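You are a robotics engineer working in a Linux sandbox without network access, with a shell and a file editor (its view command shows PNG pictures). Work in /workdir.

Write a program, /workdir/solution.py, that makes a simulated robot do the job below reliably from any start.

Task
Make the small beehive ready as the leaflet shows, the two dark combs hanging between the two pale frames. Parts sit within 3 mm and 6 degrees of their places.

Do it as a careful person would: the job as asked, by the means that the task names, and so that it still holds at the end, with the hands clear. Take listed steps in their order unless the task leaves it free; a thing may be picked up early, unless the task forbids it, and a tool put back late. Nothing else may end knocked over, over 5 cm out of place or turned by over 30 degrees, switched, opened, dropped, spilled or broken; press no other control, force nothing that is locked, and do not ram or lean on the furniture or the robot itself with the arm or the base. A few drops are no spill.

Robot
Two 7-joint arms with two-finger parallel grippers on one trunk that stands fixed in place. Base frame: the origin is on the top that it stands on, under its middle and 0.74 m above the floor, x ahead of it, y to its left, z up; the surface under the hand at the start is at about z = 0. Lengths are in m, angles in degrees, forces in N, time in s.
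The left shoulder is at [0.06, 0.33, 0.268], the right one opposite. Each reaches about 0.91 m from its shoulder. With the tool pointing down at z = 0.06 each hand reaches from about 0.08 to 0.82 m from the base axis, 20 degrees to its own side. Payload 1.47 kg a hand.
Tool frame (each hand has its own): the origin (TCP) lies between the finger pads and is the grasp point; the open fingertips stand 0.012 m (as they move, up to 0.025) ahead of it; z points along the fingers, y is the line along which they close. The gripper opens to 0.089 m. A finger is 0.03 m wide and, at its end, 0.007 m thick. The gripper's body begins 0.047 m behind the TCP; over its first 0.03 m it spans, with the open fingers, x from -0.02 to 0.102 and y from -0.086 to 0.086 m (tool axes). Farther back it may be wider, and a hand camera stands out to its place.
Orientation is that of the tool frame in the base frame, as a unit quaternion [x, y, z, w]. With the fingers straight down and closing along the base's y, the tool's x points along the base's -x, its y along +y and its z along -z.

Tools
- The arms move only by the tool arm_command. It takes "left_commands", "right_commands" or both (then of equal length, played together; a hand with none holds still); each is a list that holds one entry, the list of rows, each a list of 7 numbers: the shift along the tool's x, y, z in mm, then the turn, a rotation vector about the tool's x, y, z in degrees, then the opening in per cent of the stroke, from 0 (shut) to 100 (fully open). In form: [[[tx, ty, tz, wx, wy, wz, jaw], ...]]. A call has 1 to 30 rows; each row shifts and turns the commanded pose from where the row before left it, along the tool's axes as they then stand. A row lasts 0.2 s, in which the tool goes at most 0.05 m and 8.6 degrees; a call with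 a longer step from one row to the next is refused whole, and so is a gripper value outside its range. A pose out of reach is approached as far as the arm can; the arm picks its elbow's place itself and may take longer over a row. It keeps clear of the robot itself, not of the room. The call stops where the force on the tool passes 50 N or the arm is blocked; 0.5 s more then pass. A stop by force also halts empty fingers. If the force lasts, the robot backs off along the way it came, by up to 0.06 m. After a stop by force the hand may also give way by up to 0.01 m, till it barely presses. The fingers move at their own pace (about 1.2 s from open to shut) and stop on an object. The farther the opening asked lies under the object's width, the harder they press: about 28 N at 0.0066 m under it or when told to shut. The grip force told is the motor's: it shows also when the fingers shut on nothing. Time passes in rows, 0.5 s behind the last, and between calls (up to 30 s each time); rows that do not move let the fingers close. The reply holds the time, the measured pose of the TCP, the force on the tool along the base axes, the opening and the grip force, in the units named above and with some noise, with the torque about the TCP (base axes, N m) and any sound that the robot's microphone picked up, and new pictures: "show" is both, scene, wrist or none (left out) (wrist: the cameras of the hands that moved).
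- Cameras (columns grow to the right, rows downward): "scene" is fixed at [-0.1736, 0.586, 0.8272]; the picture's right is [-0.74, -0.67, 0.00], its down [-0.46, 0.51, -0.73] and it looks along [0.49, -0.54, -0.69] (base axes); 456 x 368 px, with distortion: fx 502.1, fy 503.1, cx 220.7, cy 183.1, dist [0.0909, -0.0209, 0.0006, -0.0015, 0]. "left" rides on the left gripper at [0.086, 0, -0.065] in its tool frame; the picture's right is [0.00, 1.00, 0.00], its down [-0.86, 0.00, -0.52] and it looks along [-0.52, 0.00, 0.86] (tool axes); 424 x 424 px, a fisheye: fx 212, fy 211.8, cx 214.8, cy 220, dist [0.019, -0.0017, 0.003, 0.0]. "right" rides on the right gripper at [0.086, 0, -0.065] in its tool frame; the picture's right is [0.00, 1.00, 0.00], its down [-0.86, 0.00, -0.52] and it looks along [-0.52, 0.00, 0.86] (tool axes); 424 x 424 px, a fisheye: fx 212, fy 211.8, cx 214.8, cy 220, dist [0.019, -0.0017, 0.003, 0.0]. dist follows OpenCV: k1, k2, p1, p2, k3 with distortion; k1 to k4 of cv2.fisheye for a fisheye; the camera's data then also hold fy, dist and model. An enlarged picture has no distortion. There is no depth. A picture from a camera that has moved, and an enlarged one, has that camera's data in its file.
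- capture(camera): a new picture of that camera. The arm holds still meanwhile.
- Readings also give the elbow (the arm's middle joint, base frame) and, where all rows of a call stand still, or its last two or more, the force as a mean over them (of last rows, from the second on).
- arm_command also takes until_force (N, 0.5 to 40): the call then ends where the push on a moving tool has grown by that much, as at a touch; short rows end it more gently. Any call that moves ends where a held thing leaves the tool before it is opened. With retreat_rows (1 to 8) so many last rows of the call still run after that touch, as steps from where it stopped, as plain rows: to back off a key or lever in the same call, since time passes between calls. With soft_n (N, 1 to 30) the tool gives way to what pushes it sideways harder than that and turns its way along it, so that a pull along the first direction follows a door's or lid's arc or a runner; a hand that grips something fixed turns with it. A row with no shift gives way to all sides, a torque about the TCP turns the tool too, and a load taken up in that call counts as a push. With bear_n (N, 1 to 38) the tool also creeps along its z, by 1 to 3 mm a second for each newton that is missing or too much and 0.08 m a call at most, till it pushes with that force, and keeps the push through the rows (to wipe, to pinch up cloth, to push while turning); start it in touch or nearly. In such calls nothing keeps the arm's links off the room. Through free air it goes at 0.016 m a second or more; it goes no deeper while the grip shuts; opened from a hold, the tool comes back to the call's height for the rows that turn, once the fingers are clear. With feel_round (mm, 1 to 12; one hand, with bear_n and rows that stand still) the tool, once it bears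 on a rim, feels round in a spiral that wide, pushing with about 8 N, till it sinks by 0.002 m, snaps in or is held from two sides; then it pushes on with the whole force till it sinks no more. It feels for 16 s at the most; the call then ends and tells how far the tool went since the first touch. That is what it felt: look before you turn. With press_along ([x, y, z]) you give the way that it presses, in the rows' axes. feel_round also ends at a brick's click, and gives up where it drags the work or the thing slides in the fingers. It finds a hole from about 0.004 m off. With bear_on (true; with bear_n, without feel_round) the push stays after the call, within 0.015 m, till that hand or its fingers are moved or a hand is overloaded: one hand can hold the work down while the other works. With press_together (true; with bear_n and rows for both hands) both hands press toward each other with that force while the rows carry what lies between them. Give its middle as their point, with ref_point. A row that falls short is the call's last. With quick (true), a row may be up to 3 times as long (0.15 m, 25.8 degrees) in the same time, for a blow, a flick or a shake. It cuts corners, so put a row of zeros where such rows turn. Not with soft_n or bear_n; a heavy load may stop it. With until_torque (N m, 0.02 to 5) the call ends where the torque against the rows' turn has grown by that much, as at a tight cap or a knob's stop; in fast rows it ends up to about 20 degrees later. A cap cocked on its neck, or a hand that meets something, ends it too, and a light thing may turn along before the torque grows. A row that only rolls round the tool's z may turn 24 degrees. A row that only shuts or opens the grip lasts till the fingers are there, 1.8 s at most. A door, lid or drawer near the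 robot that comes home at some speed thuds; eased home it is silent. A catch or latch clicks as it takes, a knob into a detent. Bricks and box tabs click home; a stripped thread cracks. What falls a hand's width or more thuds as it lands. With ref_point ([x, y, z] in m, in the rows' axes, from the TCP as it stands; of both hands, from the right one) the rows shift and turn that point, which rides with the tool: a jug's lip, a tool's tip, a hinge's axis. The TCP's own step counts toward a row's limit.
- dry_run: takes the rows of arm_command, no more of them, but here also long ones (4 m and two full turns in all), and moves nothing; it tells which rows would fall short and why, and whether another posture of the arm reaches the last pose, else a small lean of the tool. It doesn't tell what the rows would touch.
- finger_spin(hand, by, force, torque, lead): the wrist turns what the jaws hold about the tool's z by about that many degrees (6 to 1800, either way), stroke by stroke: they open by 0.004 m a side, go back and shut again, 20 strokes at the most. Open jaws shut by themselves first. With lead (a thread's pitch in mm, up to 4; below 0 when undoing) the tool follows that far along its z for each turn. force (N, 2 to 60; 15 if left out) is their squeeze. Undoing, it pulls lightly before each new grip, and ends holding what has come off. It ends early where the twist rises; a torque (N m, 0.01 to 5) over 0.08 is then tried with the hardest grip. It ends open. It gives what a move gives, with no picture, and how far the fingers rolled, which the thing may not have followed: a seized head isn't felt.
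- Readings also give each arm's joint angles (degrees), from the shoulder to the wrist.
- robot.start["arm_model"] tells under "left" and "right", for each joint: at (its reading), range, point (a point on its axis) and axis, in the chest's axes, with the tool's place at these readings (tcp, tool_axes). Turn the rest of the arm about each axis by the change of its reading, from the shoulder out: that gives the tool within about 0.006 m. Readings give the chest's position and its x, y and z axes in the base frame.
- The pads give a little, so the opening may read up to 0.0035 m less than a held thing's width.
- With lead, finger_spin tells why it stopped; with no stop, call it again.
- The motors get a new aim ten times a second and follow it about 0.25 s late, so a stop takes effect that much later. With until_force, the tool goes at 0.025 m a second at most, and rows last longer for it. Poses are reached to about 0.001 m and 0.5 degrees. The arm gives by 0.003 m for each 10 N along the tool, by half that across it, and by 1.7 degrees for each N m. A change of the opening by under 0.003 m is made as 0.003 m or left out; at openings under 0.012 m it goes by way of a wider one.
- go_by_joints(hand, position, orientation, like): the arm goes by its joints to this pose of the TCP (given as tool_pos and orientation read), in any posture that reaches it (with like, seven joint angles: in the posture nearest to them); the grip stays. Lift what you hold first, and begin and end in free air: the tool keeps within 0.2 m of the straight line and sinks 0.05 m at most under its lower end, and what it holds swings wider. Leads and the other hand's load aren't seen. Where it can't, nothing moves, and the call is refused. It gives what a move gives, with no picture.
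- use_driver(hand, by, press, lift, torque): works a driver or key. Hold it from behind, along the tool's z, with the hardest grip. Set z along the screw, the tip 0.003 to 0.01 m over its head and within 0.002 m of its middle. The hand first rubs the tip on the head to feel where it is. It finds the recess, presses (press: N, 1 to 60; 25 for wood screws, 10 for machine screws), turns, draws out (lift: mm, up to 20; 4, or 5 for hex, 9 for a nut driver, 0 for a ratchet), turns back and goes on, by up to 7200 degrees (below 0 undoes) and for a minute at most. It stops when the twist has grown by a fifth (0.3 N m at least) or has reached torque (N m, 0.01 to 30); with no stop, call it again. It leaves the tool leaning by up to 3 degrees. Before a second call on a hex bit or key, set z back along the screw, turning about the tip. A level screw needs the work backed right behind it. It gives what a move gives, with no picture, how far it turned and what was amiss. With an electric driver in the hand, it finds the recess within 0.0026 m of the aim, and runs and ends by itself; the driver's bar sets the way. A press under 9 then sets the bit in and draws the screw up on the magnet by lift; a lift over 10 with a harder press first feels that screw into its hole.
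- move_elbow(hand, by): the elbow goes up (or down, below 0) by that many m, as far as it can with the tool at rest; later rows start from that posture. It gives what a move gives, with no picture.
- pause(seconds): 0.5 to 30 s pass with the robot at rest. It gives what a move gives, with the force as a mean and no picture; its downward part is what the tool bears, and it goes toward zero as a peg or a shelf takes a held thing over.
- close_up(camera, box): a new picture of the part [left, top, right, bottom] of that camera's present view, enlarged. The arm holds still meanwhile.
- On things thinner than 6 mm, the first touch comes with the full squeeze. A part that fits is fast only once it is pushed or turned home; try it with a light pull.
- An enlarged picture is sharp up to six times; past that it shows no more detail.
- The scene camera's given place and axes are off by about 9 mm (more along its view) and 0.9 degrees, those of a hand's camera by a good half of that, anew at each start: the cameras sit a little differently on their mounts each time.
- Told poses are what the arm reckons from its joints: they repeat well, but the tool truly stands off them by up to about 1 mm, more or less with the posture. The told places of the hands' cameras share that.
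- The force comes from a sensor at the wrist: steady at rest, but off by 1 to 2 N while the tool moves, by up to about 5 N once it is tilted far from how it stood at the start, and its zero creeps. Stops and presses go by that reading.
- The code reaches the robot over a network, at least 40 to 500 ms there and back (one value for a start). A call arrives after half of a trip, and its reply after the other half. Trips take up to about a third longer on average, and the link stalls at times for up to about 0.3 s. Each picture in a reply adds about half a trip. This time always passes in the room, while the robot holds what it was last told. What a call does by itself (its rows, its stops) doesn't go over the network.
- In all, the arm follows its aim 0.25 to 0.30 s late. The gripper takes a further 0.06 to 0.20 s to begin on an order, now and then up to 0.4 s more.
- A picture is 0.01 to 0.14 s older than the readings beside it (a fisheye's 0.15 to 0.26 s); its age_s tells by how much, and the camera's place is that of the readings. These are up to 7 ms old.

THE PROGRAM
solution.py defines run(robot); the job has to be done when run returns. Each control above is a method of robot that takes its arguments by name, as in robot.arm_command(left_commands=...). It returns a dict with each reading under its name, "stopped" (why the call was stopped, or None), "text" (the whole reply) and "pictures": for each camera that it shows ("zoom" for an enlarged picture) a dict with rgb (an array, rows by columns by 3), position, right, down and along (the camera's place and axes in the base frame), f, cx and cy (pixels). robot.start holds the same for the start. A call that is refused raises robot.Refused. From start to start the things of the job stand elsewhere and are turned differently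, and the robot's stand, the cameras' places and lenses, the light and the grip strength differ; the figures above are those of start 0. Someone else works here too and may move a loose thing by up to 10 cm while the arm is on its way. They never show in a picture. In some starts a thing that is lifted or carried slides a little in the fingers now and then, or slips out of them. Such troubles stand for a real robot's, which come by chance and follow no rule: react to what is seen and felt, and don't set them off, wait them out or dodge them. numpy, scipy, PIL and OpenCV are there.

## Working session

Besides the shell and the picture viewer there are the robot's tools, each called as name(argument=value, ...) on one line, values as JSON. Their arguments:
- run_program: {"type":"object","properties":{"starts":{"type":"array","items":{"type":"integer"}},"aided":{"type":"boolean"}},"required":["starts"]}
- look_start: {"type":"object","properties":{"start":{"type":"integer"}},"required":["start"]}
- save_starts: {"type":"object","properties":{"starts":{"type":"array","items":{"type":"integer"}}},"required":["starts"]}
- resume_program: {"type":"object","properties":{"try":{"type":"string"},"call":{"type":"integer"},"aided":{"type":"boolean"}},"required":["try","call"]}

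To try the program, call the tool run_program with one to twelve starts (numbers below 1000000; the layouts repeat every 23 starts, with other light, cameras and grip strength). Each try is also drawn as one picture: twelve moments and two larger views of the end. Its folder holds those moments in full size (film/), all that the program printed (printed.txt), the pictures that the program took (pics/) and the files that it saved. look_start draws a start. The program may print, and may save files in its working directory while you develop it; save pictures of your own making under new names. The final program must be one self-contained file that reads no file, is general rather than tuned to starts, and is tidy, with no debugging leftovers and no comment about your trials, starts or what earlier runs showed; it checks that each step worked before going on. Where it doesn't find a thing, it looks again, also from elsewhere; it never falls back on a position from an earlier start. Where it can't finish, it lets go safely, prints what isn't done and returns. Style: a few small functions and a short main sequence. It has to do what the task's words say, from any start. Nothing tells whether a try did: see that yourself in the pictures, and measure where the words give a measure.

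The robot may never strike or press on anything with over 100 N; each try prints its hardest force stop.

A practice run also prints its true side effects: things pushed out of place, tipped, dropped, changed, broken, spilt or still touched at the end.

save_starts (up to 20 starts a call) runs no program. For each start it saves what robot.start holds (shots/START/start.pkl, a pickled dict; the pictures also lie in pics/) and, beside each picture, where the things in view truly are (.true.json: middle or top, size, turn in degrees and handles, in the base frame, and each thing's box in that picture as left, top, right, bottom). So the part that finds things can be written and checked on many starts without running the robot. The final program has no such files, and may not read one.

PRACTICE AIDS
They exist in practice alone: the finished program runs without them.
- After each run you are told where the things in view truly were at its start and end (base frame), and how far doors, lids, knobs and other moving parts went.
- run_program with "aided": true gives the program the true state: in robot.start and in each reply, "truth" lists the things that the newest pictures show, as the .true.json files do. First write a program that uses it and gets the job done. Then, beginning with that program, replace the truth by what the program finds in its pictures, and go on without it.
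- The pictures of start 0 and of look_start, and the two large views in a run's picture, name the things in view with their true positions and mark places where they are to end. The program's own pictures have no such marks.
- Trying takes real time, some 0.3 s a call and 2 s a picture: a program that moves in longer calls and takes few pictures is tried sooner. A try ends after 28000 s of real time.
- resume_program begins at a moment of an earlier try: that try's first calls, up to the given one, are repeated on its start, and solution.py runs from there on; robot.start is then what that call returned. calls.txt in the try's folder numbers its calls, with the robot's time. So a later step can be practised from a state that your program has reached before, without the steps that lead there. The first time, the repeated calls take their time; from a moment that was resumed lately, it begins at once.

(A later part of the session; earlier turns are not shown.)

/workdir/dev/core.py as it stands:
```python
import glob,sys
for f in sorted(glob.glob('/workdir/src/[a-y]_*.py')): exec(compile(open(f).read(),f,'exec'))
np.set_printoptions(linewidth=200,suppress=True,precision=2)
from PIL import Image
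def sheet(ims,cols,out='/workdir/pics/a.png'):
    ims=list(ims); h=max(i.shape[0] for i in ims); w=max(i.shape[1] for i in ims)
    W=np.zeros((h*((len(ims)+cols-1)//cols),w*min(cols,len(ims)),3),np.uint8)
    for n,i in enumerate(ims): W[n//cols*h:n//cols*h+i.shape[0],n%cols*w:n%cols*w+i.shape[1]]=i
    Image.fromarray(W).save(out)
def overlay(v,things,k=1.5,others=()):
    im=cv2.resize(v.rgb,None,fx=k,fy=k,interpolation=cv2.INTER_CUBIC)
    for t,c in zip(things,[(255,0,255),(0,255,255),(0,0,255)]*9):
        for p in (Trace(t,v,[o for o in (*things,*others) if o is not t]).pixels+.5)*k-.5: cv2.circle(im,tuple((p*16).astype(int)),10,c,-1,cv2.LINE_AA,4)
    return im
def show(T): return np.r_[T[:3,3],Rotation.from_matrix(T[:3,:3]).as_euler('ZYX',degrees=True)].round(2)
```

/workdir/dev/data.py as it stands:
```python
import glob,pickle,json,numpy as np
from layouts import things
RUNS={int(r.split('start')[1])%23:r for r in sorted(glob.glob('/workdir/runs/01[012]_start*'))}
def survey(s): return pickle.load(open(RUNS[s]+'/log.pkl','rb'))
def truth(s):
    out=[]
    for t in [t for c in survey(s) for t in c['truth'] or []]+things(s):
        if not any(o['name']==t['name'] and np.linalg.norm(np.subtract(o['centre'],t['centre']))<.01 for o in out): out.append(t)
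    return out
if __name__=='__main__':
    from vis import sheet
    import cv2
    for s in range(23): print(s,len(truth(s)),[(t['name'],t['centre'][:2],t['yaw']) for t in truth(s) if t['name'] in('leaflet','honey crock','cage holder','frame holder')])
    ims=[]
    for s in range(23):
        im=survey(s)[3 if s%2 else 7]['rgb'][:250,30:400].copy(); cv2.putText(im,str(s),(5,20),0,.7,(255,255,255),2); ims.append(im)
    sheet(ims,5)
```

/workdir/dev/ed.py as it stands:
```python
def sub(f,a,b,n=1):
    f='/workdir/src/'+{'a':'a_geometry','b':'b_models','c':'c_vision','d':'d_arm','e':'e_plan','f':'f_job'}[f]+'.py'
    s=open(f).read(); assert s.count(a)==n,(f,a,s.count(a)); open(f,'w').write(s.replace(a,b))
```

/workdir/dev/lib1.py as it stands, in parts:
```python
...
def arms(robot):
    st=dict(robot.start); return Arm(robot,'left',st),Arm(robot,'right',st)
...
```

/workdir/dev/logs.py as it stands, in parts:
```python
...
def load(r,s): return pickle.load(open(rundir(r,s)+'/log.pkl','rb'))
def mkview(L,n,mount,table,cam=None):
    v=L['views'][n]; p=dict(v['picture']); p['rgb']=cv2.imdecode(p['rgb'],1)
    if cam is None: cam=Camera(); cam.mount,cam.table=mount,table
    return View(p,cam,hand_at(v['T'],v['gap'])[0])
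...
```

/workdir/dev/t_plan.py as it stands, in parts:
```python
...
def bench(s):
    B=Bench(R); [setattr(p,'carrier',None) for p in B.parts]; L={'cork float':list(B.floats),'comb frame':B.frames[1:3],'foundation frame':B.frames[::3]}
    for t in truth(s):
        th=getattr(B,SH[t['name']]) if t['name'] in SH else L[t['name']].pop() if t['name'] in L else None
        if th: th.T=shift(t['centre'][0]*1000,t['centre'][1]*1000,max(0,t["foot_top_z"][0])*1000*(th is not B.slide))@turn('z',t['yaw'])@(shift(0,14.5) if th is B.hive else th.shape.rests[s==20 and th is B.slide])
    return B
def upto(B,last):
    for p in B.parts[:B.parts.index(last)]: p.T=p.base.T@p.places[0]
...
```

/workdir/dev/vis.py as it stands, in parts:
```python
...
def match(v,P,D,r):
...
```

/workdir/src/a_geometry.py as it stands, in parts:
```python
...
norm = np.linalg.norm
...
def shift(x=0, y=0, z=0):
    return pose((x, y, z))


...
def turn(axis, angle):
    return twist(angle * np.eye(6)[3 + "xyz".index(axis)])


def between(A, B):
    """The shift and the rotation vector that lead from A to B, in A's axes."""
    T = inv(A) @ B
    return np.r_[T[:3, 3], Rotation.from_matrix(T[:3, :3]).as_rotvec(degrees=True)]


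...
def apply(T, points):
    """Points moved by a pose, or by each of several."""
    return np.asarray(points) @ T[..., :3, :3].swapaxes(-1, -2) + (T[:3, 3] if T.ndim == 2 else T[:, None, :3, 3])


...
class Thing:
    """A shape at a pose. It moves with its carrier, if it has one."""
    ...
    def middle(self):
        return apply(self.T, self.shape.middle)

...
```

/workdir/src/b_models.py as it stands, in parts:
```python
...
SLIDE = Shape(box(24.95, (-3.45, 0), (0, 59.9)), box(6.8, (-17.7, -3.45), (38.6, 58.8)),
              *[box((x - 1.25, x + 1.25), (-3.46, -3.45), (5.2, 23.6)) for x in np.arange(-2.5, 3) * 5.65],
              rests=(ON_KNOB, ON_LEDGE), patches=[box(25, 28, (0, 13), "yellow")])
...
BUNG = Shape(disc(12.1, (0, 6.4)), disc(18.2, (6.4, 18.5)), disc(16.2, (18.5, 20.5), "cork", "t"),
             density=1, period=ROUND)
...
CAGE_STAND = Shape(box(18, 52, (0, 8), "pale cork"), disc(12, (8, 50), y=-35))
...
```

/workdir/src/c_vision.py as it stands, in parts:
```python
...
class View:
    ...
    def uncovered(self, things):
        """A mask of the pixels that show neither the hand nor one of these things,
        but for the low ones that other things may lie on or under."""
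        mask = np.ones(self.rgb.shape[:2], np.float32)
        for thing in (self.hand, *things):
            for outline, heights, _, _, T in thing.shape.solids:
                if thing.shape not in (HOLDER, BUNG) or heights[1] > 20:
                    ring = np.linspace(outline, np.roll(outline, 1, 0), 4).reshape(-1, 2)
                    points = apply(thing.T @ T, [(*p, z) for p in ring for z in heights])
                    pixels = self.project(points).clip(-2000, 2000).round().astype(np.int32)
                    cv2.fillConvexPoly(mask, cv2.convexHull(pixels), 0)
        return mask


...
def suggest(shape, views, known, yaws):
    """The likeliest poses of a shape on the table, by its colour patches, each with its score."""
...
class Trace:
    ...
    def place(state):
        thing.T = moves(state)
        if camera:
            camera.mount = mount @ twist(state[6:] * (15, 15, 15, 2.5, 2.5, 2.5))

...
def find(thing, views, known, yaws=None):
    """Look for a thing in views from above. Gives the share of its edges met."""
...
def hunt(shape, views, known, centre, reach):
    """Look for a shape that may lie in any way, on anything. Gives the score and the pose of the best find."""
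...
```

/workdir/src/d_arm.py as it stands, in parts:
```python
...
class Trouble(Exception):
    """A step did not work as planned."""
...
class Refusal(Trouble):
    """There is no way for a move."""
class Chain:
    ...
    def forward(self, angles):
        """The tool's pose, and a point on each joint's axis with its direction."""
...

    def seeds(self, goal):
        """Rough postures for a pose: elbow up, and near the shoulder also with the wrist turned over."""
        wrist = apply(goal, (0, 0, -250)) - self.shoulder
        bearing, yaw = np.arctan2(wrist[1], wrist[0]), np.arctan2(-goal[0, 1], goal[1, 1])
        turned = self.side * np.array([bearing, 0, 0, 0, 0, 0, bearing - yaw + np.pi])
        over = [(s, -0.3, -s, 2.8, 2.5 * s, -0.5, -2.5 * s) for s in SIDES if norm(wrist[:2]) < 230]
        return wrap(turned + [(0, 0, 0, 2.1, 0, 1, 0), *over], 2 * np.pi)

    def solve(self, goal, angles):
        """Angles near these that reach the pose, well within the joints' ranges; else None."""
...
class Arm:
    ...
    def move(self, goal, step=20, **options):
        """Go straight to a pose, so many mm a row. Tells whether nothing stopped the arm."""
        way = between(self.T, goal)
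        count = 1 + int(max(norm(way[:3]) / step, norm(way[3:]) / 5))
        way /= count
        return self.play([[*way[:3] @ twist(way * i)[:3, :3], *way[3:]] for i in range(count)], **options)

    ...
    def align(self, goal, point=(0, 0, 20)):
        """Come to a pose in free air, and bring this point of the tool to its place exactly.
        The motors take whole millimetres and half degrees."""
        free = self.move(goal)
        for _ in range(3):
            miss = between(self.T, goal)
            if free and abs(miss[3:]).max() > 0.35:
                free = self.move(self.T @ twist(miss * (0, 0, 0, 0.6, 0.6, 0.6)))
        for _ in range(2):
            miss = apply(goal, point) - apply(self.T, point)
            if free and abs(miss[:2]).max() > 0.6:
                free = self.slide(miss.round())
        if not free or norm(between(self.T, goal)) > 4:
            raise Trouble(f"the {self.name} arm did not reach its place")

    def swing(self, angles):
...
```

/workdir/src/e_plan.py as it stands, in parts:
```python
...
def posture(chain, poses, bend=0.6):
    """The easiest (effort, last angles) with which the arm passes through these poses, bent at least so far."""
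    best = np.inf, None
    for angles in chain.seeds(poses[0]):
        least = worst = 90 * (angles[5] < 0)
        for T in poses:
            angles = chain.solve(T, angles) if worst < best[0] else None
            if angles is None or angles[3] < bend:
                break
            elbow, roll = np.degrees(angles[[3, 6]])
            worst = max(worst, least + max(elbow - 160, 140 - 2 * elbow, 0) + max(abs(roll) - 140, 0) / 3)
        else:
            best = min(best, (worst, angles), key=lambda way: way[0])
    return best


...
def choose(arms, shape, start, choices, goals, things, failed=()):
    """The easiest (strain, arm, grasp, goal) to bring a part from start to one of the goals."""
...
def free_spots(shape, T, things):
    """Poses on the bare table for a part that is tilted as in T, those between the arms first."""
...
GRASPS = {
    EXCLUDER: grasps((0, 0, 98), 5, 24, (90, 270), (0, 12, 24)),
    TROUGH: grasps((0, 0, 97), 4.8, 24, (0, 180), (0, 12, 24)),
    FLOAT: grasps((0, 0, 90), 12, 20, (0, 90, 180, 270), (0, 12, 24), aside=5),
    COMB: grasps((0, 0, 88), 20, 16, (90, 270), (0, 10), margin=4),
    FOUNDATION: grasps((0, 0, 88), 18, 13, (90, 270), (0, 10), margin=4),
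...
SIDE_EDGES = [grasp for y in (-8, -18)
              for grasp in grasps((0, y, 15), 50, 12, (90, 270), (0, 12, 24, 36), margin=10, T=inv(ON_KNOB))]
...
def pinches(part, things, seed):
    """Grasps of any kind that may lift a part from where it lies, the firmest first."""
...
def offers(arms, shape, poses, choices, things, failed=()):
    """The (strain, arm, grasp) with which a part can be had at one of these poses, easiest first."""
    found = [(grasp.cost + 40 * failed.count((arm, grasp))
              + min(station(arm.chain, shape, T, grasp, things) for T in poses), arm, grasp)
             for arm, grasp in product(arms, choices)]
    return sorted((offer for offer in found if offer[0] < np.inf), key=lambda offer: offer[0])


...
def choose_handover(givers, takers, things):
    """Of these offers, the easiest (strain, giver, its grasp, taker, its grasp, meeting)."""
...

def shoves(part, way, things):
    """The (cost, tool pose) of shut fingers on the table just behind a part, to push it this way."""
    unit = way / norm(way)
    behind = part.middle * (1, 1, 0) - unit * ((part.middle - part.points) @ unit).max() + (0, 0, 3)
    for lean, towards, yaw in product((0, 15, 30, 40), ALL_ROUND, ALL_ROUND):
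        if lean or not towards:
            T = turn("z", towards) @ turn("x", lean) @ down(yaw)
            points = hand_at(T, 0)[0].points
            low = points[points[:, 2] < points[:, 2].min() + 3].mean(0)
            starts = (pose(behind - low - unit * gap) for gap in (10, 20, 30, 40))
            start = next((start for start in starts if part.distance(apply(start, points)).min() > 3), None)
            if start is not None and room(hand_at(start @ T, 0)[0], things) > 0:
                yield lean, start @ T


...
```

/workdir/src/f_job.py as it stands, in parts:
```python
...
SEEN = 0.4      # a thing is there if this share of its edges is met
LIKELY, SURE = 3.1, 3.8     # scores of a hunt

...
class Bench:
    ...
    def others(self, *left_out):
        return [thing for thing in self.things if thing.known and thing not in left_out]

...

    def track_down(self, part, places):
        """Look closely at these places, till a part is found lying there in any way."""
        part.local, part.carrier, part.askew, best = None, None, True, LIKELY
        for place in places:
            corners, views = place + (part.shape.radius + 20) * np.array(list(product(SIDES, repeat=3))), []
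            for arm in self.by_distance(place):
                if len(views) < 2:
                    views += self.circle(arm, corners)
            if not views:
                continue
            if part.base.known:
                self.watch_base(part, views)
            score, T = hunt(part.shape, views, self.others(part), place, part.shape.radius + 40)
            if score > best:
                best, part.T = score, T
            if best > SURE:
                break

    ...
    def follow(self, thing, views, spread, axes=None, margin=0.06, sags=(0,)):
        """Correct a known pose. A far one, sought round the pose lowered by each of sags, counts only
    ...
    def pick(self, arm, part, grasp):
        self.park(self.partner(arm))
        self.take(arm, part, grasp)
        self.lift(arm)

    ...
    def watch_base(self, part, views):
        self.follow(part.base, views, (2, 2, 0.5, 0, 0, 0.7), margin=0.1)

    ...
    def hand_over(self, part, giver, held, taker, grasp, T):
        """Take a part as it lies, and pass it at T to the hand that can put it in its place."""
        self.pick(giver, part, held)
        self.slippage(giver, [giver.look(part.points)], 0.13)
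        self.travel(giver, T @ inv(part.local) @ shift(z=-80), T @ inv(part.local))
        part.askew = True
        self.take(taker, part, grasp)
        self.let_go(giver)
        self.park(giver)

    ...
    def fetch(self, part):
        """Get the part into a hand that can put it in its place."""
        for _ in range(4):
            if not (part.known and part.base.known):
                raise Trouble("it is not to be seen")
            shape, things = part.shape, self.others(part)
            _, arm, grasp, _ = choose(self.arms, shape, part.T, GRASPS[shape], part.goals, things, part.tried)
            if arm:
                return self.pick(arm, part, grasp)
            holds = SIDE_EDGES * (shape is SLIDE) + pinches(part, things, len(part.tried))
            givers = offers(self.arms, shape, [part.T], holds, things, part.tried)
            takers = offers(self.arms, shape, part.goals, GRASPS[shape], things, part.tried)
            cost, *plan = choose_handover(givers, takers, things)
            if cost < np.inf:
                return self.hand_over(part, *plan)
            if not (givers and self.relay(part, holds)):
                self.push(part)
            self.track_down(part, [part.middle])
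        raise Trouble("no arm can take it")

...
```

```bash
cd /workdir/dev; cat > /tmp/a.py <<'E'
from logs import *
import re
from t_plan import bench
def survey(r,s):
    L=load(r,s); ms={}
    k=next(i for i,f in enumerate(L['fits']) if f['name']=='queen excluder')
    for f in L['fits'][:k]:
        for n,m,t in zip(f['views'],f['mounts'],f['tables']): ms[L['views'][n]['arm']]=m,t
    return [mkview(L,n,*ms[L['views'][n]['arm']]) for n in range(2,12)],[Thing(n,globals()[s],T) for n,s,T in L['fits'][k]['others'] if s and s not in('CAGE_STAND','WRIST')]
import core
for r,s in ((35,129),(33,106),(34,113),(34,114),(35,128)):
    V,known=survey(r,s)
    for lim in (0,1):
        kn=known
        if lim:
            sol=BUNG.solids; BUNG.solids=sol[:2]
        t=Thing('s',CAGE_STAND)
        print(s,lim,[(round(a,2),*show(T)[[0,1,3]].round().tolist()) for a,T in suggest(CAGE_STAND,V,kn,range(0,360,18))][:4],end=' ')
        q=find(t,V,kn); print('%.2f'%q,t.known and show(t.T))
        if lim: BUNG.solids=sol
B=bench(17)
def seg(p,q,x):
    t=np.clip((x-p)@(q-p)/((q-p)@(q-p)),0,1); return norm(p+t*(q-p)-x)
def cam(c,a):
    T,P,A=c.forward(a); return round(seg(P[1],P[2],apply(T,(100,0,-90))))
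c=B.arms[1].chain
for a0 in ([133,-56,-38,149,149,-82,115],[-29,-56,38,149,-149,-82,-10]):
  for z,p in ((230,0),(201,2),(223,5),(150,0),(102,4.6),(80,2)):
    a=c.solve(shift(143,-213,z)@turn('z',180)@turn('y',p)@turn('x',180),np.radians(a0)); print(z,p,a is not None and (cam(c,a),np.degrees(a).round()))
ds=[]
for f in sorted(glob.glob('/workdir/runs/03*/log.txt')):
    for l in open(f):
        m=re.match(r' *([\d.]+) +([lr]) go 0 +\[(.*?)\] gap.*\] \[(.*?)\]',l)
        if m: ds.append((cam(B.arms[m[2]=='r'].chain,np.radians([int(x) for x in m[4].split()])),f[14:26],m[1],m[4]))
print(*sorted(ds)[:14],sep='\n')
E
./py /tmp/a.py; W=150 ./lg 35 134 1015 1075 'fit#[0-9]+ |fit.*hive' | cut -c1-130
```

```text
129 0 [(np.float32(0.29), 378.0, -942.0, 90.0), (np.float32(0.29), 378.0, -942.0, -90.0), (np.float32(0.28), 420.0, -762.0, 90.0), (np.float32(0.28), 420.0, -762.0, -90.0)] 0.27 [ 420.96 -757.37    4.2   -90.01    0.      0.  ]
129 1 [(np.float32(0.37), 297.0, -261.0, 90.0), (np.float32(0.37), 297.0, -261.0, -90.0), (np.float32(0.29), 378.0, -942.0, 90.0), (np.float32(0.29), 378.0, -942.0, -90.0)] 0.67 [ 300.34 -263.8    -0.05  -81.49    0.      0.  ]
106 0 [(np.float32(0.38), 111.0, -105.0, 90.0), (np.float32(0.38), 111.0, -105.0, -90.0), (np.float32(0.32), 246.0, -114.0, 90.0), (np.float32(0.32), 246.0, -114.0, -90.0)] 0.36 [ 236.89 -112.5    -1.29  -93.43    0.      0.  ]
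106 1 [(np.float32(0.38), 111.0, -105.0, 90.0), (np.float32(0.38), 111.0, -105.0, -90.0), (np.float32(0.37), 300.0, -261.0, 90.0), (np.float32(0.37), 300.0, -261.0, -90.0)] 0.36 [ 236.89 -112.5    -1.29  -93.43    0.      0.  ]
113 0 [(np.float32(0.35), 285.0, -246.0, 90.0), (np.float32(0.35), 285.0, -246.0, -90.0), (np.float32(0.33), 186.0, -942.0, 90.0), (np.float32(0.33), 186.0, -942.0, -90.0)] 0.49 [ 280.44 -244.38    2.59  -90.89    0.      0.  ]
113 1 [(np.float32(0.35), 285.0, -246.0, 90.0), (np.float32(0.35), 285.0, -246.0, -90.0), (np.float32(0.33), 186.0, -942.0, 90.0), (np.float32(0.33), 186.0, -942.0, -90.0)] 0.49 [ 280.44 -244.38    2.59  -90.89    0.      0.  ]
114 0 [(np.float32(0.39), 285.0, -246.0, 90.0), (np.float32(0.39), 285.0, -246.0, -90.0), (np.float32(0.33), 186.0, -942.0, 90.0), (np.float32(0.33), 186.0, -942.0, -90.0)] 0.52 [ 280.85 -244.62    1.25  -91.46    0.      0.  ]
114 1 [(np.float32(0.39), 285.0, -246.0, 90.0), (np.float32(0.39), 285.0, -246.0, -90.0), (np.float32(0.33), 186.0, -942.0, 90.0), (np.float32(0.33), 186.0, -942.0, -90.0)] 0.52 [ 280.85 -244.62    1.25  -91.46    0.      0.  ]
128 0 [(np.float32(0.43), 285.0, -345.0, 90.0), (np.float32(0.43), 285.0, -345.0, -90.0), (np.float32(0.3), 420.0, -762.0, 90.0), (np.float32(0.3), 420.0, -762.0, -90.0)] 0.52 [ 285.28 -344.27   -1.47  -89.78    0.      0.  ]
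128 1 [(np.float32(0.43), 285.0, -345.0, 90.0), (np.float32(0.43), 285.0, -345.0, -90.0), (np.float32(0.3), 420.0, -762.0, 90.0), (np.float32(0.3), 420.0, -762.0, -90.0)] 0.52 [ 285.28 -344.27   -1.47  -89.78    0.      0.  ]
230 0 (129, array([135., -59., -35., 152., 150., -82., 120.]))
201 2 (120, array([131., -55., -35., 157., 149., -76., 118.]))
223 5 (125, array([133., -55., -32., 155., 149., -80., 121.]))
150 0 (122, array([125., -49., -41., 162., 147., -64., 112.]))
102 4.6 (146, array([121., -37., -37., 167., 145., -49., 114.]))
80 2 (156, array([121., -32., -43., 168., 144., -43., 110.]))
230 0 (96, array([ -28.,  -60.,   36.,  153., -149.,  -83.,  -12.]))
201 2 (102, array([ -22.,  -59.,   37.,  157., -148.,  -76.,   -8.]))
223 5 (98, array([ -24.,  -64.,   34.,  155., -149.,  -81.,  -10.]))
150 0 (120, array([ -17.,  -50.,   41.,  162., -146.,  -64.,   -4.]))
102 4.6 (146, array([  -8.,  -45.,   43.,  168., -144.,  -50.,    3.]))
80 2 (156, array([ -10.,  -36.,   46.,  168., -143.,  -43.,    2.]))
(111, '030_start20/', '157.8', ' 94 -49 -40 155 148 -61  14')
(132, '034_start114', '872.1', '101 -45 -43 142 150 -76  78')
(136, '035_start130', '819.7', '117 -47 -45 142 148 -77  11')
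(137, '033_start107', '910.1', '117 -47 -45 142 148 -77  10')
(138, '030_start63/', '1209.8', '128 -52 -36 149 152 -79 110')
(138, '031_start63/', '584.5', '128 -52 -36 149 152 -79 110')
(138, '033_start109', '691.3', '128 -52 -37 149 152 -79 110')
(143, '030_start52/', '1507.2', ' -7 -59   2 152   2  87 163')
(143, '030_start52/', '2004.6', ' -3 -59   0 152   0  87 166')
(145, '033_start108', '448.4', '  21  -46   -1  161    4   74 -153')
(145, '035_start131', '449.9', '  21  -46    0  161    4   74 -153')
(147, '030_start52/', '2827.5', '-21 -66  -1 154  -1  92 144')
(147, '035_start127', '603.0', ' -70  -40   -2  158   10   84 -154')
(148, '030_start52/', '1088.1', ' -7 -58   2 151   2  87 164')
1015.6 r ar 6 [244.1 -343.3 75.7 1.1 24.4 179.9] gap 24.1 F [0. -0.4 -0.2] 
1016.8 fit#582* crown board [113] share 0.85 d [0.5 0.3 -0. 0.2 -0.1 -0.1] at [218.7 -361. 0.5 91.3 0.2 0.] 
1016.8 fit#584* crown board [113] share 0.86 d [0.6 0.3 0. 0.2 -0.1 -0.1] at [218.8 -361. 0.6 91.3 0.2 0.] 
1016.8 fit#586* crown board [112, 113] share 0.84 d [-0.2 -0.2 0. -0. 0.1 -0.1] at [218.6 -361.3 0.6 91.3 0.2 0.1] 
1016.8 fit#588* crown board [112, 113] share 0.84 d [-0.1 -0.2 0. -0. 0.1 -0.1] at [218.6 -361.3 0.6 91.3 0.2 0.2] 
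1019.2 r ar 1 [238.5 -344.3 61.1 1. 24.2 179.9] gap 24.1 F [0.2 -0.3 -0.1] 
1021.9 r ar 9 4 [228.7 -344.3 38.5 1.1 24.2 179.9] gap 24.1 F [-0.1 -0.4 -0.2] 
1023.5 r ar 1 [228.8 -344.3 38.6 1.1 24.2 179.9] gap 15.8 F [-0.1 -0.4 0.] 
1025.7 r ar 7 [228.6 -344.2 62.7 1.1 24.1 179.9] gap 15.8 F [0.2 -0.5 -1.3] 
1028.7 r ar 11 [228. -343.2 194.1 1.1 24.1 179.9] gap 15.8 F [0.1 -0.4 -1.4] 
1031.6 r go 0 [317.8 -86.4 204.7 74.9 24. -180.] gap 15.8 F [0.1 -0.3 -1.5] [50 -3 0 123 -10 82 -22] 
1035.7 r ar 1 [308.8 -95. 193.5 74.9 24. -180.] gap 15.8 F [0. -0.4 -1.6] 
1037.0 fit#598* crown board [114, 115] share 0.81 d [-0.4 -0.8 0.4 -0. -0.3 0.2] at [321.5 -109.2 155.6 165.1 -0.1 0.2] 
1037.0 fit#600* crown board [114, 115] share 0.80 d [-0.4 -0.7 0.4 -0. -0.3 0.2] at [321.6 -109.1 155.6 165.1 -0.1 0.2] 
1037.0 fit#602* crown board [114, 115] share 0.81 d [-0.5 -0.7 14.4 -0. -0.3 0.2] at [321.6 -109.2 155.6 165.1 -0.1 0.2] 
1039.9 r ar 1 [308.4 -96.3 193.1 74.8 24.1 -179.9] gap 15.8 F [0.1 -0.3 -1.4] 
1040.9 r ar 1 [310.6 -95.9 193.4 74.8 24.1 -179.9] gap 15.8 F [0.1 -0.3 -1.7] 
1042.0 r ar 1 [309.3 -96.5 193. 74.9 24. -179.9] gap 15.8 F [-0.1 -0.5 -1.4] 
1044.0 r ar 6 5 [309.3 -96.6 166.4 75. 24.1 -179.9] gap 15.8 F [0.2 -0.2 -1.4] 
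1045.2 fit#608* crown board [116] share 0.80 d [0.1 0.1 -0.3 0.1 0.2 0.] at [322.2 -110.6 128.6 165.1 -0.1 0.1] 
1045.2 fit#610* crown board [116] share 0.80 d [0.2 0.1 -0.3 0. 0.2 0.] at [322.2 -110.6 128.6 165.1 -0.1 0.1] 
1045.2 fit#612* crown board [116] share 0.80 d [0.2 0.1 13.6 0. 0.2 0.] at [322.2 -110.6 128.5 165.1 -0.1 0.1] 
1047.8 r ar 1 [309.2 -96.6 162.2 74.8 24.1 -179.9] gap 15.8 F [0.2 -0.6 -1.4] 
1049.8 r ar 6 3 [309.4 -96.6 155.5 74.5 23.8 179.4] gap 15.8 F [-0.5 -0.3 0.5] 
1050.9 r ar 1 5 [309.4 -96.6 154.1 74.4 23.7 179.3] gap 15.8 F [-0.4 -0.6 1.5] 
1052.2 r ar 15 3 [309.4 -96.5 154.1 74.4 23.7 179.3] gap 15.8 F [0.5 -0.3 0.] STOP row 3 (right hand): touch
1053.5 r ar 2 [309.4 -96.7 162.2 74.5 23.6 179.8] gap 15.8 F [0. -0.3 -1.8] 
1054.8 fit#618* crown board [117] share 0.74 d [-0.1 -0.3 0.1 1.3 -0.4 0.1] at [322.7 -110.7 124.4 165.1 1.5 0.1] 
1054.8 fit#620* crown board [117] share 0.76 d [-0.1 -0.3 0.1 1.3 -0.4 0.1] at [322.7 -110.7 124.5 165.1 1.5 0.1] 
1054.8 fit#622* crown board [117] share 0.70 d [-0. -0.5 13.9 1.2 -0.5 0.] at [322.7 -110.9 124.3 165. 1.4 0.2] 
1057.4 r ar 1 [310.8 -97.4 162.6 75.3 23.4 -178.6] gap 15.8 F [0.1 -0.3 -1.7] 
1059.3 r ar 6 3 [310.7 -96.9 158. 75.2 23.6 -178.6] gap 15.8 F [-0.1 -0.5 -0.7] STOP row 6 (right hand): touch
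1060.4 r ar 1 [311.2 -96.8 162.1 75.2 23.7 -178.4] gap 15.8 F [-0.1 -0.4 -1.4] 
1061.6 fit#628* crown board [118] share 0.77 d [0.2 0. -0.1 0.3 -0.1 0.1] at [323.4 -110.9 124. 165.3 0.3 0.5] 
1061.6 fit#630* crown board [118] share 0.76 d [0.3 0. -0.1 0.3 -0.1 0.1] at [323.4 -110.9 124. 165.3 0.3 0.5] 
1061.6 fit#632* crown board [118] share 0.76 d [0.3 -0.2 13.8 0.3 -0.2 0.1] at [323.4 -111. 123.9 165.3 0.3 0.5] 
1064.3 r ar 1 [310.3 -95.9 162.3 75.5 23.3 -177.8] gap 15.8 F [0.1 -0.6 -1.5] 
1066.5 r ar 6 3 [310.3 -95.4 156.8 75.1 23.3 -178.7] gap 16.6 F [0.1 -0.4 -1.5] STOP row 6 (right hand): touch
1067.8 r ar 2 [309.9 -95.8 162.7 75.2 23.2 -178.] gap 16.6 F [0.1 -0.3 -1.5] 
1069.0 fit#638* crown board [119] share 0.77 d [-0.4 0. -0.1 0.2 -0.2 0.2] at [322.3 -109.3 124.3 165.2 0.2 0.1] 
1069.0 fit#640* crown board [119] share 0.78 d [-0.4 0. -0.1 0.2 -0.2 0.2] at [322.3 -109.3 124.4 165.2 0.2 0.1] 
1069.0 fit#642* crown board [119] share 0.76 d [-0.5 -0.3 13.9 0.2 -0.2 0.2] at [322.3 -109.3 124.3 165.2 0.2 0.1] 
1071.9 r ar 1 [310.4 -97.9 162.4 75.2 23.2 -178.] gap 15.8 F [-0.1 -0.3 -1.6] 
1073.7 r ar 6 3 [310.3 -97.9 159. 75.4 23.3 -178.] gap 15.8 F [-0.1 -0.5 -0.3] STOP row 5 (right hand): touch
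1074.7 r ar 1 [310.2 -97.9 161.3 75.2 23.3 -178.1] gap 15.8 F [0.1 -0.5 -1.4] 
```

```bash
cd /workdir/dev; W=150 ./lg 35 134 1030 1046 'xx' | grep "fit#[0-9]* hive" | cut -c1-120;  W=150 ./lg 35 134 1076 1178 'fit#' | grep STOP | cut -c1-90; W=150 ./lg 35 134 1235 1290 'fit#[0-9]+\*' | awk '!/fit.*(roof|bung|cage)/' | uniq -f 3 | cut -c1-125 | tail -42; cat > /tmp/a.py <<'E'
from logs import *
L=load(35,134)
for n in (113,114,115,116,117,118,119,120,125,130):
    v=L['views'][n]; print(n,v['clock'],show(v['T']),[(t['centre'],t['tilt'],t['yaw']) for t in v['truth'] if t['name'] in('crown board','hive box')])
E
./py /tmp/a.py
```

```text
1032.9 fit#591 hive [114] share 0.60 d [0. -0. 0. 0. 0. 0.] at [322. -110.8 -0. 165.1 0. 0.] 
1032.9 fit#593 hive [114] share 0.61 d [-0. 0. 0. 0. 0. -0.] at [322. -110.8 -0.1 165. 0. 0.] 
1037.0 fit#595 hive [115] share 0.68 d [-0.1 0. 0. 0. 0. 0.] at [322. -110.3 -0.1 165.1 0. 0.] 
1037.0 fit#597 hive [115] share 0.68 d [0. -0. -0. 0. 0. -0.] at [322. -110.3 -0. 165.1 0. 0.] 
1045.2 fit#605 hive [116] share 0.65 d [0.1 -0. -0. 0. 0. -0.] at [322.6 -110.7 -0.1 165. 0. 0.] 
1045.2 fit#607 hive [116] share 0.64 d [0. 0. -0. 0. 0. -0.] at [322.6 -110.7 -0.2 165. 0. 0.] 
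1082.6 r ar 6 3 [308.9 -95.8 157.7 74.9 22.7 -178.] gap 15.8 F [0. -0.2 -1.3] STOP row 5 (
1091.4 r ar 5 3 [309.7 -96. 158.9 74.2 23. -179.6] gap 15.8 F [-0.2 -0.5 0.1] STOP row 4 (
1100.9 r ar 15 3 [310.2 -96.8 154.1 74.6 22.9 179.9] gap 16.6 F [0. -0.3 0.4] STOP row 3 (
1108.8 r ar 6 3 [312. -95.9 158.6 75.5 22.9 -178.] gap 15.8 F [-0.3 -0.6 0.1] STOP row 5 (
1115.4 r ar 5 3 [311.2 -98. 158.5 75.3 22.8 -178.2] gap 15.8 F [0. -0.4 0.] STOP row 4 (ri
1122.2 r ar 6 3 [309.6 -96.3 157.5 74.9 22.3 -178.2] gap 15.8 F [0.7 -0.6 -1.6] STOP row 6
1129.0 r ar 6 3 [308.8 -96.8 158.6 74.9 23.3 -179.5] gap 15.8 F [0.1 -0.2 -0.8] STOP row 5
1136.3 r ar 6 3 [310.8 -97.7 154.9 75. 23.1 -179.3] gap 16.6 F [-0.4 -0.2 0.2] STOP row 6 
1144.3 r ar 5 3 [311.1 -95.6 158.3 75.2 23.1 -178.] gap 15.8 F [-0.5 -0.6 0.1] STOP row 5 
1151.1 r ar 5 3 [309.8 -99.5 159. 75.3 23. -178.] gap 15.8 F [0. -0.7 -1.] STOP row 5 (rig
1158.0 r ar 6 3 [308.2 -96. 158.5 74.7 23.3 -178.3] gap 15.8 F [-0.3 -0.5 0.1] STOP row 5 
1169.5 r ar 6 3 [311.2 -94.3 158.6 75.1 23.2 -178.4] gap 15.8 F [-0.2 -0.7 -0.2] STOP row 
1176.3 r ar 6 3 [309. -100.4 158.4 75.1 23.2 -178.5] gap 15.8 F [-0.2 0. -0.3] STOP row 5 
1237.1 r go 0 [148.6 -800. 399.7 -0.2 -0.1 -179.7] gap 15.8 F [0.1 -0.6 -1.2] [-64 2 -16 86 1 92 -80] 
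1237.1 fit#775 hive [142, 137, 136, 141] share 0.52 d [0. 0.2 -0. 0. 0. 0.1] at [322.6 -109.8 -0.8 165. 0. 0.] 
1237.1 fit#777 hive [142, 137, 136, 141] share 0.52 d [0. 0. -0. 0. 0. -0.1] at [322.6 -109.8 -0.8 165. 0. 0.] 
1237.1 find cage stand share 0.39 [230. 233.8 -1. 166.1 0. 0.] 2.0s
1246.8 r go 0 [469.7 -462.3 296.3 37.2 9.8 -173.8] gap 15.8 F [0.3 -0.7 -1.2] [-29 0 13 104 -4 87 -52] 
1250.1 r go 0 [320.9 -86.5 205.2 75.4 23. -178.4] gap 15.8 F [0.3 -0.7 -1.4] [38 -3 10 123 -8 82 -24] 
1251.4 fit#795 hive [143] share 0.65 d [-0. -0.1 0. 0. 0. -0.] at [322. -111. -0.1 165.1 0. 0.] 
1251.4 fit#797 hive [143] share 0.65 d [-0. -0. 0. 0. 0. -0.] at [322. -111. -0.2 165.1 0. 0.] 
1253.4 r ar 1 [310.9 -96. 193. 75.4 23. -178.4] gap 15.8 F [0.3 -0.7 -1.1] 
1254.7 fit#799 hive [144] share 0.66 d [0. 0. -0. 0. 0. -0.] at [322.2 -110.7 -0.2 165.1 0. 0.] 
1254.7 fit#801 hive [144] share 0.65 d [0. -0. 0. 0. 0. 0.] at [322.2 -110.7 -0.2 165. 0. 0.] 
1254.7 fit#803 crown board [143, 144] share 0.69 d [0. 0. -0. -0. -0. -0.] at [323.1 -109.8 154.9 165.2 -0.5 0.2] 
1254.7 fit#805 crown board [143, 144] share 0.69 d [-0. 0. 0. -0. 0. -0.] at [323.1 -109.8 154.9 165.2 -0.5 0.2] 
1254.7 fit#807 crown board [143, 144] share 0.69 d [-0. 0. 0. -0. 0. 0.] at [323.1 -109.8 154.9 165.2 -0.5 0.2] 
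1257.6 r ar 1 [309.4 -96.8 192.6 75.1 22.9 -178.9] gap 15.8 F [0. -0.6 -1.2] 
1259.6 r ar 6 5 [309.4 -97.4 165.7 75.2 23. -178.9] gap 15.8 F [0.2 -0.5 -1.2] 
1260.8 fit#809 hive [145] share 0.65 d [-0. 0. -0. 0. 0. 0.] at [322.1 -110.6 -0.3 165.1 0. 0.] 
1260.8 fit#811 hive [145] share 0.64 d [0. -0. 0. 0. 0. -0.] at [322.1 -110.6 -0.3 165.1 0. 0.] 
1260.8 fit#813 crown board [145] share 0.77 d [0. -0. -0. 0. -0. -0.] at [321.9 -110.9 128. 165.1 -0.1 0.] 
1260.8 fit#815 crown board [145] share 0.77 d [0. -0. -0. -0. -0. -0.] at [321.9 -111. 128. 165.1 -0.1 0.] 
1260.8 fit#817 crown board [145] share 0.77 d [0. -0. -0. 0. -0. 0.] at [321.9 -111. 128. 165.1 -0.2 0.1] 
1263.6 r ar 1 [309.7 -97. 162.2 75.1 22.9 -178.9] gap 15.8 F [-0.1 -0.5 -1.] 
1265.6 r ar 6 3 [309.6 -97.2 153.7 75.3 23. -178.8] gap 15.8 F [0.1 -0.7 -0.6] 
1267.6 r ar 14 3 [309.7 -96.9 150.5 75.1 23.1 -179.2] gap 15.8 F [0.2 -0.9 0.9] STOP row 6 (right hand): touch
1269.0 r ar 1 [309.6 -96.9 150.4 75. 23.1 -179.3] gap 24.5 F [0.1 -0.8 0.1] 
1270.7 r ar 4 [312.2 -88.2 172.2 75.1 23.1 -179.2] gap 24.5 F [0.1 -0.3 -0.2] 
1272.2 r ar 4 [319. -65.4 227.8 75. 23. -179.3] gap 24.5 F [0.2 -0.6 -0.2] 
1273.5 fit#819 hive [146] share 0.62 d [0. -0.1 -0. 0. 0. 0.] at [322.3 -111.3 -0.4 165.2 0. 0.] 
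1273.5 fit#821 hive [146] share 0.63 d [-0. 0.1 -0. 0. 0. -0.] at [322.3 -111.3 -0.4 165.2 0. 0.] 
1275.6 fit#823 crown board [147] share 0.78 d [0. -0. 0.1 0. -0. -0.] at [322.6 -111.6 112.9 165. 0.3 0.] 
1275.6 fit#825 crown board [147] share 0.79 d [-0. -0.1 0. 0. -0. 0.] at [322.6 -111.6 112.9 165. 0.3 0.] 
1275.6 done crown board [-0.4 0.3 0.9 0. 0.3 -0.2]
1275.6 ===== feed bung [343.1 -445. 0.8 -0.9 0. 0.]
1275.6 -- pick right feed bung grasp(w36 c0)
1280.5 r ar 1 [319.2 -65.7 227.6 75. 23.1 -179.2] gap 44.3 F [0.3 -0.6 -0.3] 
1284.5 r go 0 [343.5 -444.9 178.6 -151.2 -0.1 -179.9] gap 44.3 F [0.1 -0.9 0.3] [-23 -30 1 153 1 57 129] 
1288.4 r ar 6 [343.9 -443.8 72. -148. -0.2 179.8] gap 44.3 F [-0.1 -0.8 0.3] 
113 1016.8 [ 244.1  -343.5    75.5     1.25   24.13  179.8 ] [([0.326, -0.096, 0.06], 0, 165.0), ([0.219, -0.36, 0.012], 0, 91.0)]
114 1032.9 [ 317.8   -86.4   204.8    74.89   23.95 -179.97] [([0.326, -0.096, 0.06], 0, 165.0), ([0.332, -0.1, 0.177], 0, 165.0)]
115 1037.0 [ 308.7   -95.2   193.3    74.89   23.95 -179.97] [([0.326, -0.096, 0.06], 0, 165.0), ([0.323, -0.109, 0.166], 0, 165.0)]
116 1045.2 [ 309.3   -96.5   166.6    74.91   24.04 -179.89] [([0.326, -0.096, 0.06], 0, 165.0), ([0.323, -0.11, 0.139], 0, 165.0)]
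117 1054.8 [309.4  -96.7  162.    74.6   23.63 179.85] [([0.326, -0.096, 0.06], 0, 165.0), ([0.323, -0.11, 0.135], 1, 165.0)]
118 1061.6 [ 311.    -96.7   161.9    75.38   23.89 -178.43] [([0.326, -0.096, 0.06], 0, 165.0), ([0.324, -0.111, 0.135], 0, 165.0)]
119 1069.0 [ 309.9   -95.8   162.5    75.29   23.3  -178.04] [([0.326, -0.096, 0.06], 0, 165.0), ([0.323, -0.109, 0.135], 0, 165.0)]
120 1075.9 [ 310.2   -97.9   161.3    75.22   23.28 -178.06] [([0.326, -0.096, 0.06], 0, 165.0), ([0.324, -0.111, 0.134], 0, 165.0)]
125 1117.7 [ 310.6   -98.3   162.     75.45   22.78 -178.11] [([0.326, -0.096, 0.06], 0, 165.0), ([0.324, -0.112, 0.135], 0, 165.0)]
130 1153.4 [ 309.7   -99.5   161.7    75.41   23.06 -177.9 ] [([0.326, -0.096, 0.06], 0, 165.0), ([0.323, -0.113, 0.134], 0, 165.0)]
```

```bash
cd /workdir/dev; mkdir -p ../old/src_035; cp ../src/* ../old/src_035/; cat > /tmp/e.py <<'E'
from ed import sub
sub('c',"heights[1] > 20:","heights[1] > 25:")
sub('d','''        free = self.move(goal)
        for _ in range(3):''','''        free = self.move(goal, until_force=5)
        for _ in range(3):''')
sub('d','''        if not free or norm(between(self.T, goal)) > 4:
            raise Trouble(f"the {self.name} arm did not reach its place")
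''','''        if not free:
            raise Trouble(f"the {self.name} arm met something")
        if norm(between(self.T, goal)) > 4:
            raise Refusal(f"the {self.name} arm did not reach its place")
''')
sub('d','''    def seeds(self, goal):''','''    def camera_gap(self, angles):
        """How far the hand's camera is from the middle of the upper arm."""
        T, points, _ = self.forward(angles)
        return norm(np.linspace(*points[1:3], 15) - apply(T, (100, 0, -90)), axis=1).min()

    def seeds(self, goal):''')
sub('e','''            if angles is None or angles[3] < bend:
                break
            elbow, roll = np.degrees(angles[[3, 6]])
            worst = max(worst, least + max(elbow - 160, 140 - 2 * elbow, 0) + max(abs(roll) - 140, 0) / 3)
''','''            if angles is None or angles[3] < bend or (gap := chain.camera_gap(angles)) < 105:
                break
            elbow, roll = np.degrees(angles[[3, 6]])
            worst = max(worst, least + max(elbow - 160, 140 - 2 * elbow, 0) + max(abs(roll) - 140, 0) / 3
                        + 2 * max(130 - gap, 0))
''')
sub('e','''def shoves(part, way, things):''','''def handovers(givers, helpers, takers, things):
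    """The handovers that lead from a giver to a taker, by way of a helper if need be."""
    for chain in ([givers, takers], *[[givers, [helper], takers] for helper in helpers]):
        plans = [choose_handover(*pair, things) for pair in zip(chain, chain[1:])]
        if all(plan[0] < np.inf for plan in plans):
            return [plan[1:] for plan in plans]
    return []


def shoves(part, way, things):''')
sub('f','''        """Take a part as it lies, and pass it at T to the hand that can put it in its place."""
        self.pick(giver, part, held)
''','''        """Take a part as it lies, and pass it to the other hand at T."""
        if giver.load is None:
            self.pick(giver, part, held)
''')
sub('f','''            holds = SIDE_EDGES * (shape is SLIDE) + pinches(part, things, len(part.tried))
''','''            edges = SIDE_EDGES * (shape is SLIDE)
            holds = edges + pinches(part, things, len(part.tried))
''')
sub('f','''            cost, *plan = choose_handover(givers, takers, things)
            if cost < np.inf:
                return self.hand_over(part, *plan)
''','''            helpers = [(grasp.cost, arm, grasp) for grasp, arm in product(edges, self.arms)]
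            plans = handovers(givers, sorted(helpers, key=lambda offer: offer[0]), takers, things)
            for plan in plans:
                self.hand_over(part, *plan)
            if plans:
                return
''')
sub('f','''            if part.base.known:
                self.watch_base(part, views)
            score, T = hunt(part.shape, views, self.others(part), place, part.shape.radius + 40)
            if score > best:
                best, part.T = score, T
            if best > SURE:
''','''            finds = []
            if part.base.known:
                self.watch_base(part, views)
                finds = self.found_in_place(part, place, views)
            finds.append(hunt(part.shape, views, self.others(part), place, part.shape.radius + 40))
            for score, T in finds:
                if score > best:
                    best, part.T = score, T
            if best > SURE:
''')
sub('f','''    def track_down(self, part, places):''','''    def found_in_place(self, part, centre, views):
        """A find, if the part has dropped into its place near this centre, where little of it shows."""
        ghost = Thing(part.name, part.shape, part.base.T @ part.places[0])
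        near = norm((ghost.middle - centre)[:2]) < 40
        return [(PLACED, ghost.T)] if near and self.follow(ghost, views, (1, 1, 1, 0.3, 0.3, 1))[0] > 0.58 else []

    def track_down(self, part, places):''')
sub('f',"LIKELY, SURE = 3.1, 3.8     # scores of a hunt","LIKELY, PLACED, SURE = 3.1, 3.6, 3.8    # scores of a hunt")
E
./py /tmp/e.py; cat > t_flat.py <<'E'
from t_plan import *
rng=np.random.default_rng(1); half=int(sys.argv[1])
for s in [17,17,17,0,3,6,7,8,15,20,21,22][half::2]:
    B=bench(s); upto(B,B.slide); p=B.slide; things=B.others(p)
    flat=shift(z=0)@turn('x',-90)
    spots=free_spots(SLIDE,flat,things); p.T=spots[rng.integers(len(spots))]@turn('y',rng.uniform(0,90)); t0=time.time()
    c,arm,g,_=choose(B.arms,SLIDE,p.T,GRASPS[SLIDE],p.goals,things)
    holds=SIDE_EDGES+pinches(p,things,0)
    givers=offers(B.arms,SLIDE,[p.T],holds,things); takers=offers(B.arms,SLIDE,p.goals,GRASPS[SLIDE],things)
    helpers=sorted([(g.cost,a,g) for g,a in product(SIDE_EDGES,B.arms)],key=lambda o:o[0])
    plans=handovers(givers,helpers,takers,things)
    print(s,p.middle.round(),'direct %.0f'%c,len(givers),len(takers),[(a.name,g.width,round(g.cost),b.name,h.width,h.cost,show(T@g.T).round().tolist(),show(T@h.T).round().tolist()) for a,g,b,h,T in plans],'%.0fs'%(time.time()-t0),flush=True)
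E
time ./two t_flat.py
```

```text
0 [437. 269.   9.] direct inf 95 14 [('right', np.float64(13.6), 47, 'left', 50, 0, [380.0, -21.0, 288.0, 90.0, -90.0, -180.0], [380.0, 21.0, 272.0, -90.0, -90.0, -180.0]), ('left', 50, 0, 'right', 14, 10, [369.0, 19.0, 278.0, -60.0, -46.0, 180.0], [391.0, -19.0, 282.0, -60.0, 46.0, 180.0])] 13s
15 [448. 204.   9.] direct inf 122 4 [('right', np.float64(13.6), 35, 'left', 50, 0, [380.0, -20.0, 286.0, 90.0, -84.0, -180.0], [380.0, 20.0, 274.0, -90.0, -84.0, -180.0]), ('left', 50, 0, 'right', 14, 0, [370.0, 18.0, 278.0, -60.0, -40.0, 180.0], [390.0, -18.0, 282.0, -60.0, 40.0, 180.0])] 12s
17 [377. -61.   9.] direct inf 210 2 [('right', np.float64(20.199999999999996), 31, 'left', 50, 0, [379.0, -18.0, 285.0, 0.0, -10.0, -100.0], [381.0, 18.0, 275.0, 44.0, 76.0, 133.0]), ('left', 50, 0, 'right', 14, 10, [380.0, 19.0, 279.0, 90.0, 36.0, 180.0], [380.0, -19.0, 281.0, -90.0, 36.0, 180.0])] 18s
17 [402. -30.   9.] direct inf 214 2 [('right', np.float64(20.199999999999996), 32, 'left', 50, 0, [313.0, -14.0, 291.0, 147.0, -9.0, 120.0], [327.0, 14.0, 269.0, -164.0, 76.0, -42.0]), ('left', 50, 0, 'right', 14, 10, [380.0, 19.0, 279.0, 90.0, 36.0, 180.0], [380.0, -19.0, 281.0, -90.0, 36.0, 180.0])] 16s
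17 [402. -30.   9.] direct inf 214 2 [('right', np.float64(20.199999999999996), 32, 'left', 50, 0, [313.0, -14.0, 291.0, 147.0, -9.0, 120.0], [327.0, 14.0, 269.0, -164.0, 76.0, -42.0]), ('left', 50, 0, 'right', 14, 10, [380.0, 19.0, 279.0, 90.0, 36.0, 180.0], [380.0, -19.0, 281.0, -90.0, 36.0, 180.0])] 17s
20 [478. -66.   9.] direct inf 164 12 [('right', np.float64(20.199999999999996), 31, 'left', 50, 0, [387.0, -17.0, 279.0, 27.0, -7.0, -79.0], [373.0, 17.0, 281.0, -75.0, -60.0, -166.0]), ('left', 50, 0, 'right', 14, 0, [370.0, 18.0, 278.0, -60.0, -40.0, 180.0], [390.0, -18.0, 282.0, -60.0, 40.0, 180.0])] 14s
21 [ 467. -350.    9.] direct inf 129 6 [('left', np.float64(20.199999999999996), 56, 'right', 50, 0, [386.0, 20.0, 275.0, -1.0, 49.0, 86.0], [374.0, -20.0, 285.0, 22.0, -29.0, -134.0]), ('right', 50, 0, 'left', 14, 0, [380.0, -21.0, 278.0, 90.0, -40.0, -180.0], [380.0, 21.0, 282.0, 90.0, 40.0, 180.0])] 13s
22 [437. 280.   9.] direct inf 10 5 [('left', np.float64(49.9), 72, 'right', 14, 50, [380.0, 24.0, 257.0, 90.0, 45.0, 180.0], [380.0, -24.0, 303.0, -90.0, 45.0, 180.0])] 23s
3 [356.  94.   9.] direct inf 152 8 [('right', np.float64(13.6), 34, 'left', 50, 0, [380.0, -20.0, 287.0, -90.0, 84.0, 180.0], [380.0, 20.0, 273.0, -90.0, -84.0, -180.0]), ('left', 50, 0, 'right', 14, 10, [369.0, 19.0, 278.0, -60.0, -46.0, 180.0], [391.0, -19.0, 282.0, -60.0, 46.0, 180.0])] 14s
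6 [386. 124.   9.] direct inf 99 12 [('right', np.float64(20.199999999999996), 41, 'left', 50, 0, [372.0, -14.0, 293.0, 137.0, -22.0, 123.0], [388.0, 14.0, 267.0, -12.0, -62.0, 69.0]), ('left', 50, 0, 'right', 14, 0, [370.0, 18.0, 278.0, -60.0, -40.0, 180.0], [390.0, -18.0, 282.0, -60.0, 40.0, 180.0])] 16s
7 [ 502. -354.    9.] direct inf 123 8 [('left', np.float64(20.199999999999996), 73, 'right', 50, 0, [386.0, 21.0, 281.0, 36.0, 51.0, 130.0], [374.0, -21.0, 279.0, 8.0, -21.0, -116.0]), ('right', 50, 0, 'left', 14, 10, [369.0, -19.0, 278.0, 60.0, -46.0, -180.0], [391.0, 19.0, 282.0, 60.0, 46.0, 180.0])] 13s
8 [412. 426.   9.] direct inf 120 16 [('right', np.float64(13.6), 59, 'left', 50, 0, [370.0, -18.0, 289.0, -120.0, 66.0, -180.0], [390.0, 18.0, 271.0, -120.0, -66.0, -180.0]), ('left', 50, 0, 'right', 14, 10, [369.0, 19.0, 278.0, -60.0, -46.0, 180.0], [391.0, -19.0, 282.0, -60.0, 46.0, 180.0])] 13s
real	1m36.242s
user	3m1.582s
sys	0m0.209s
```

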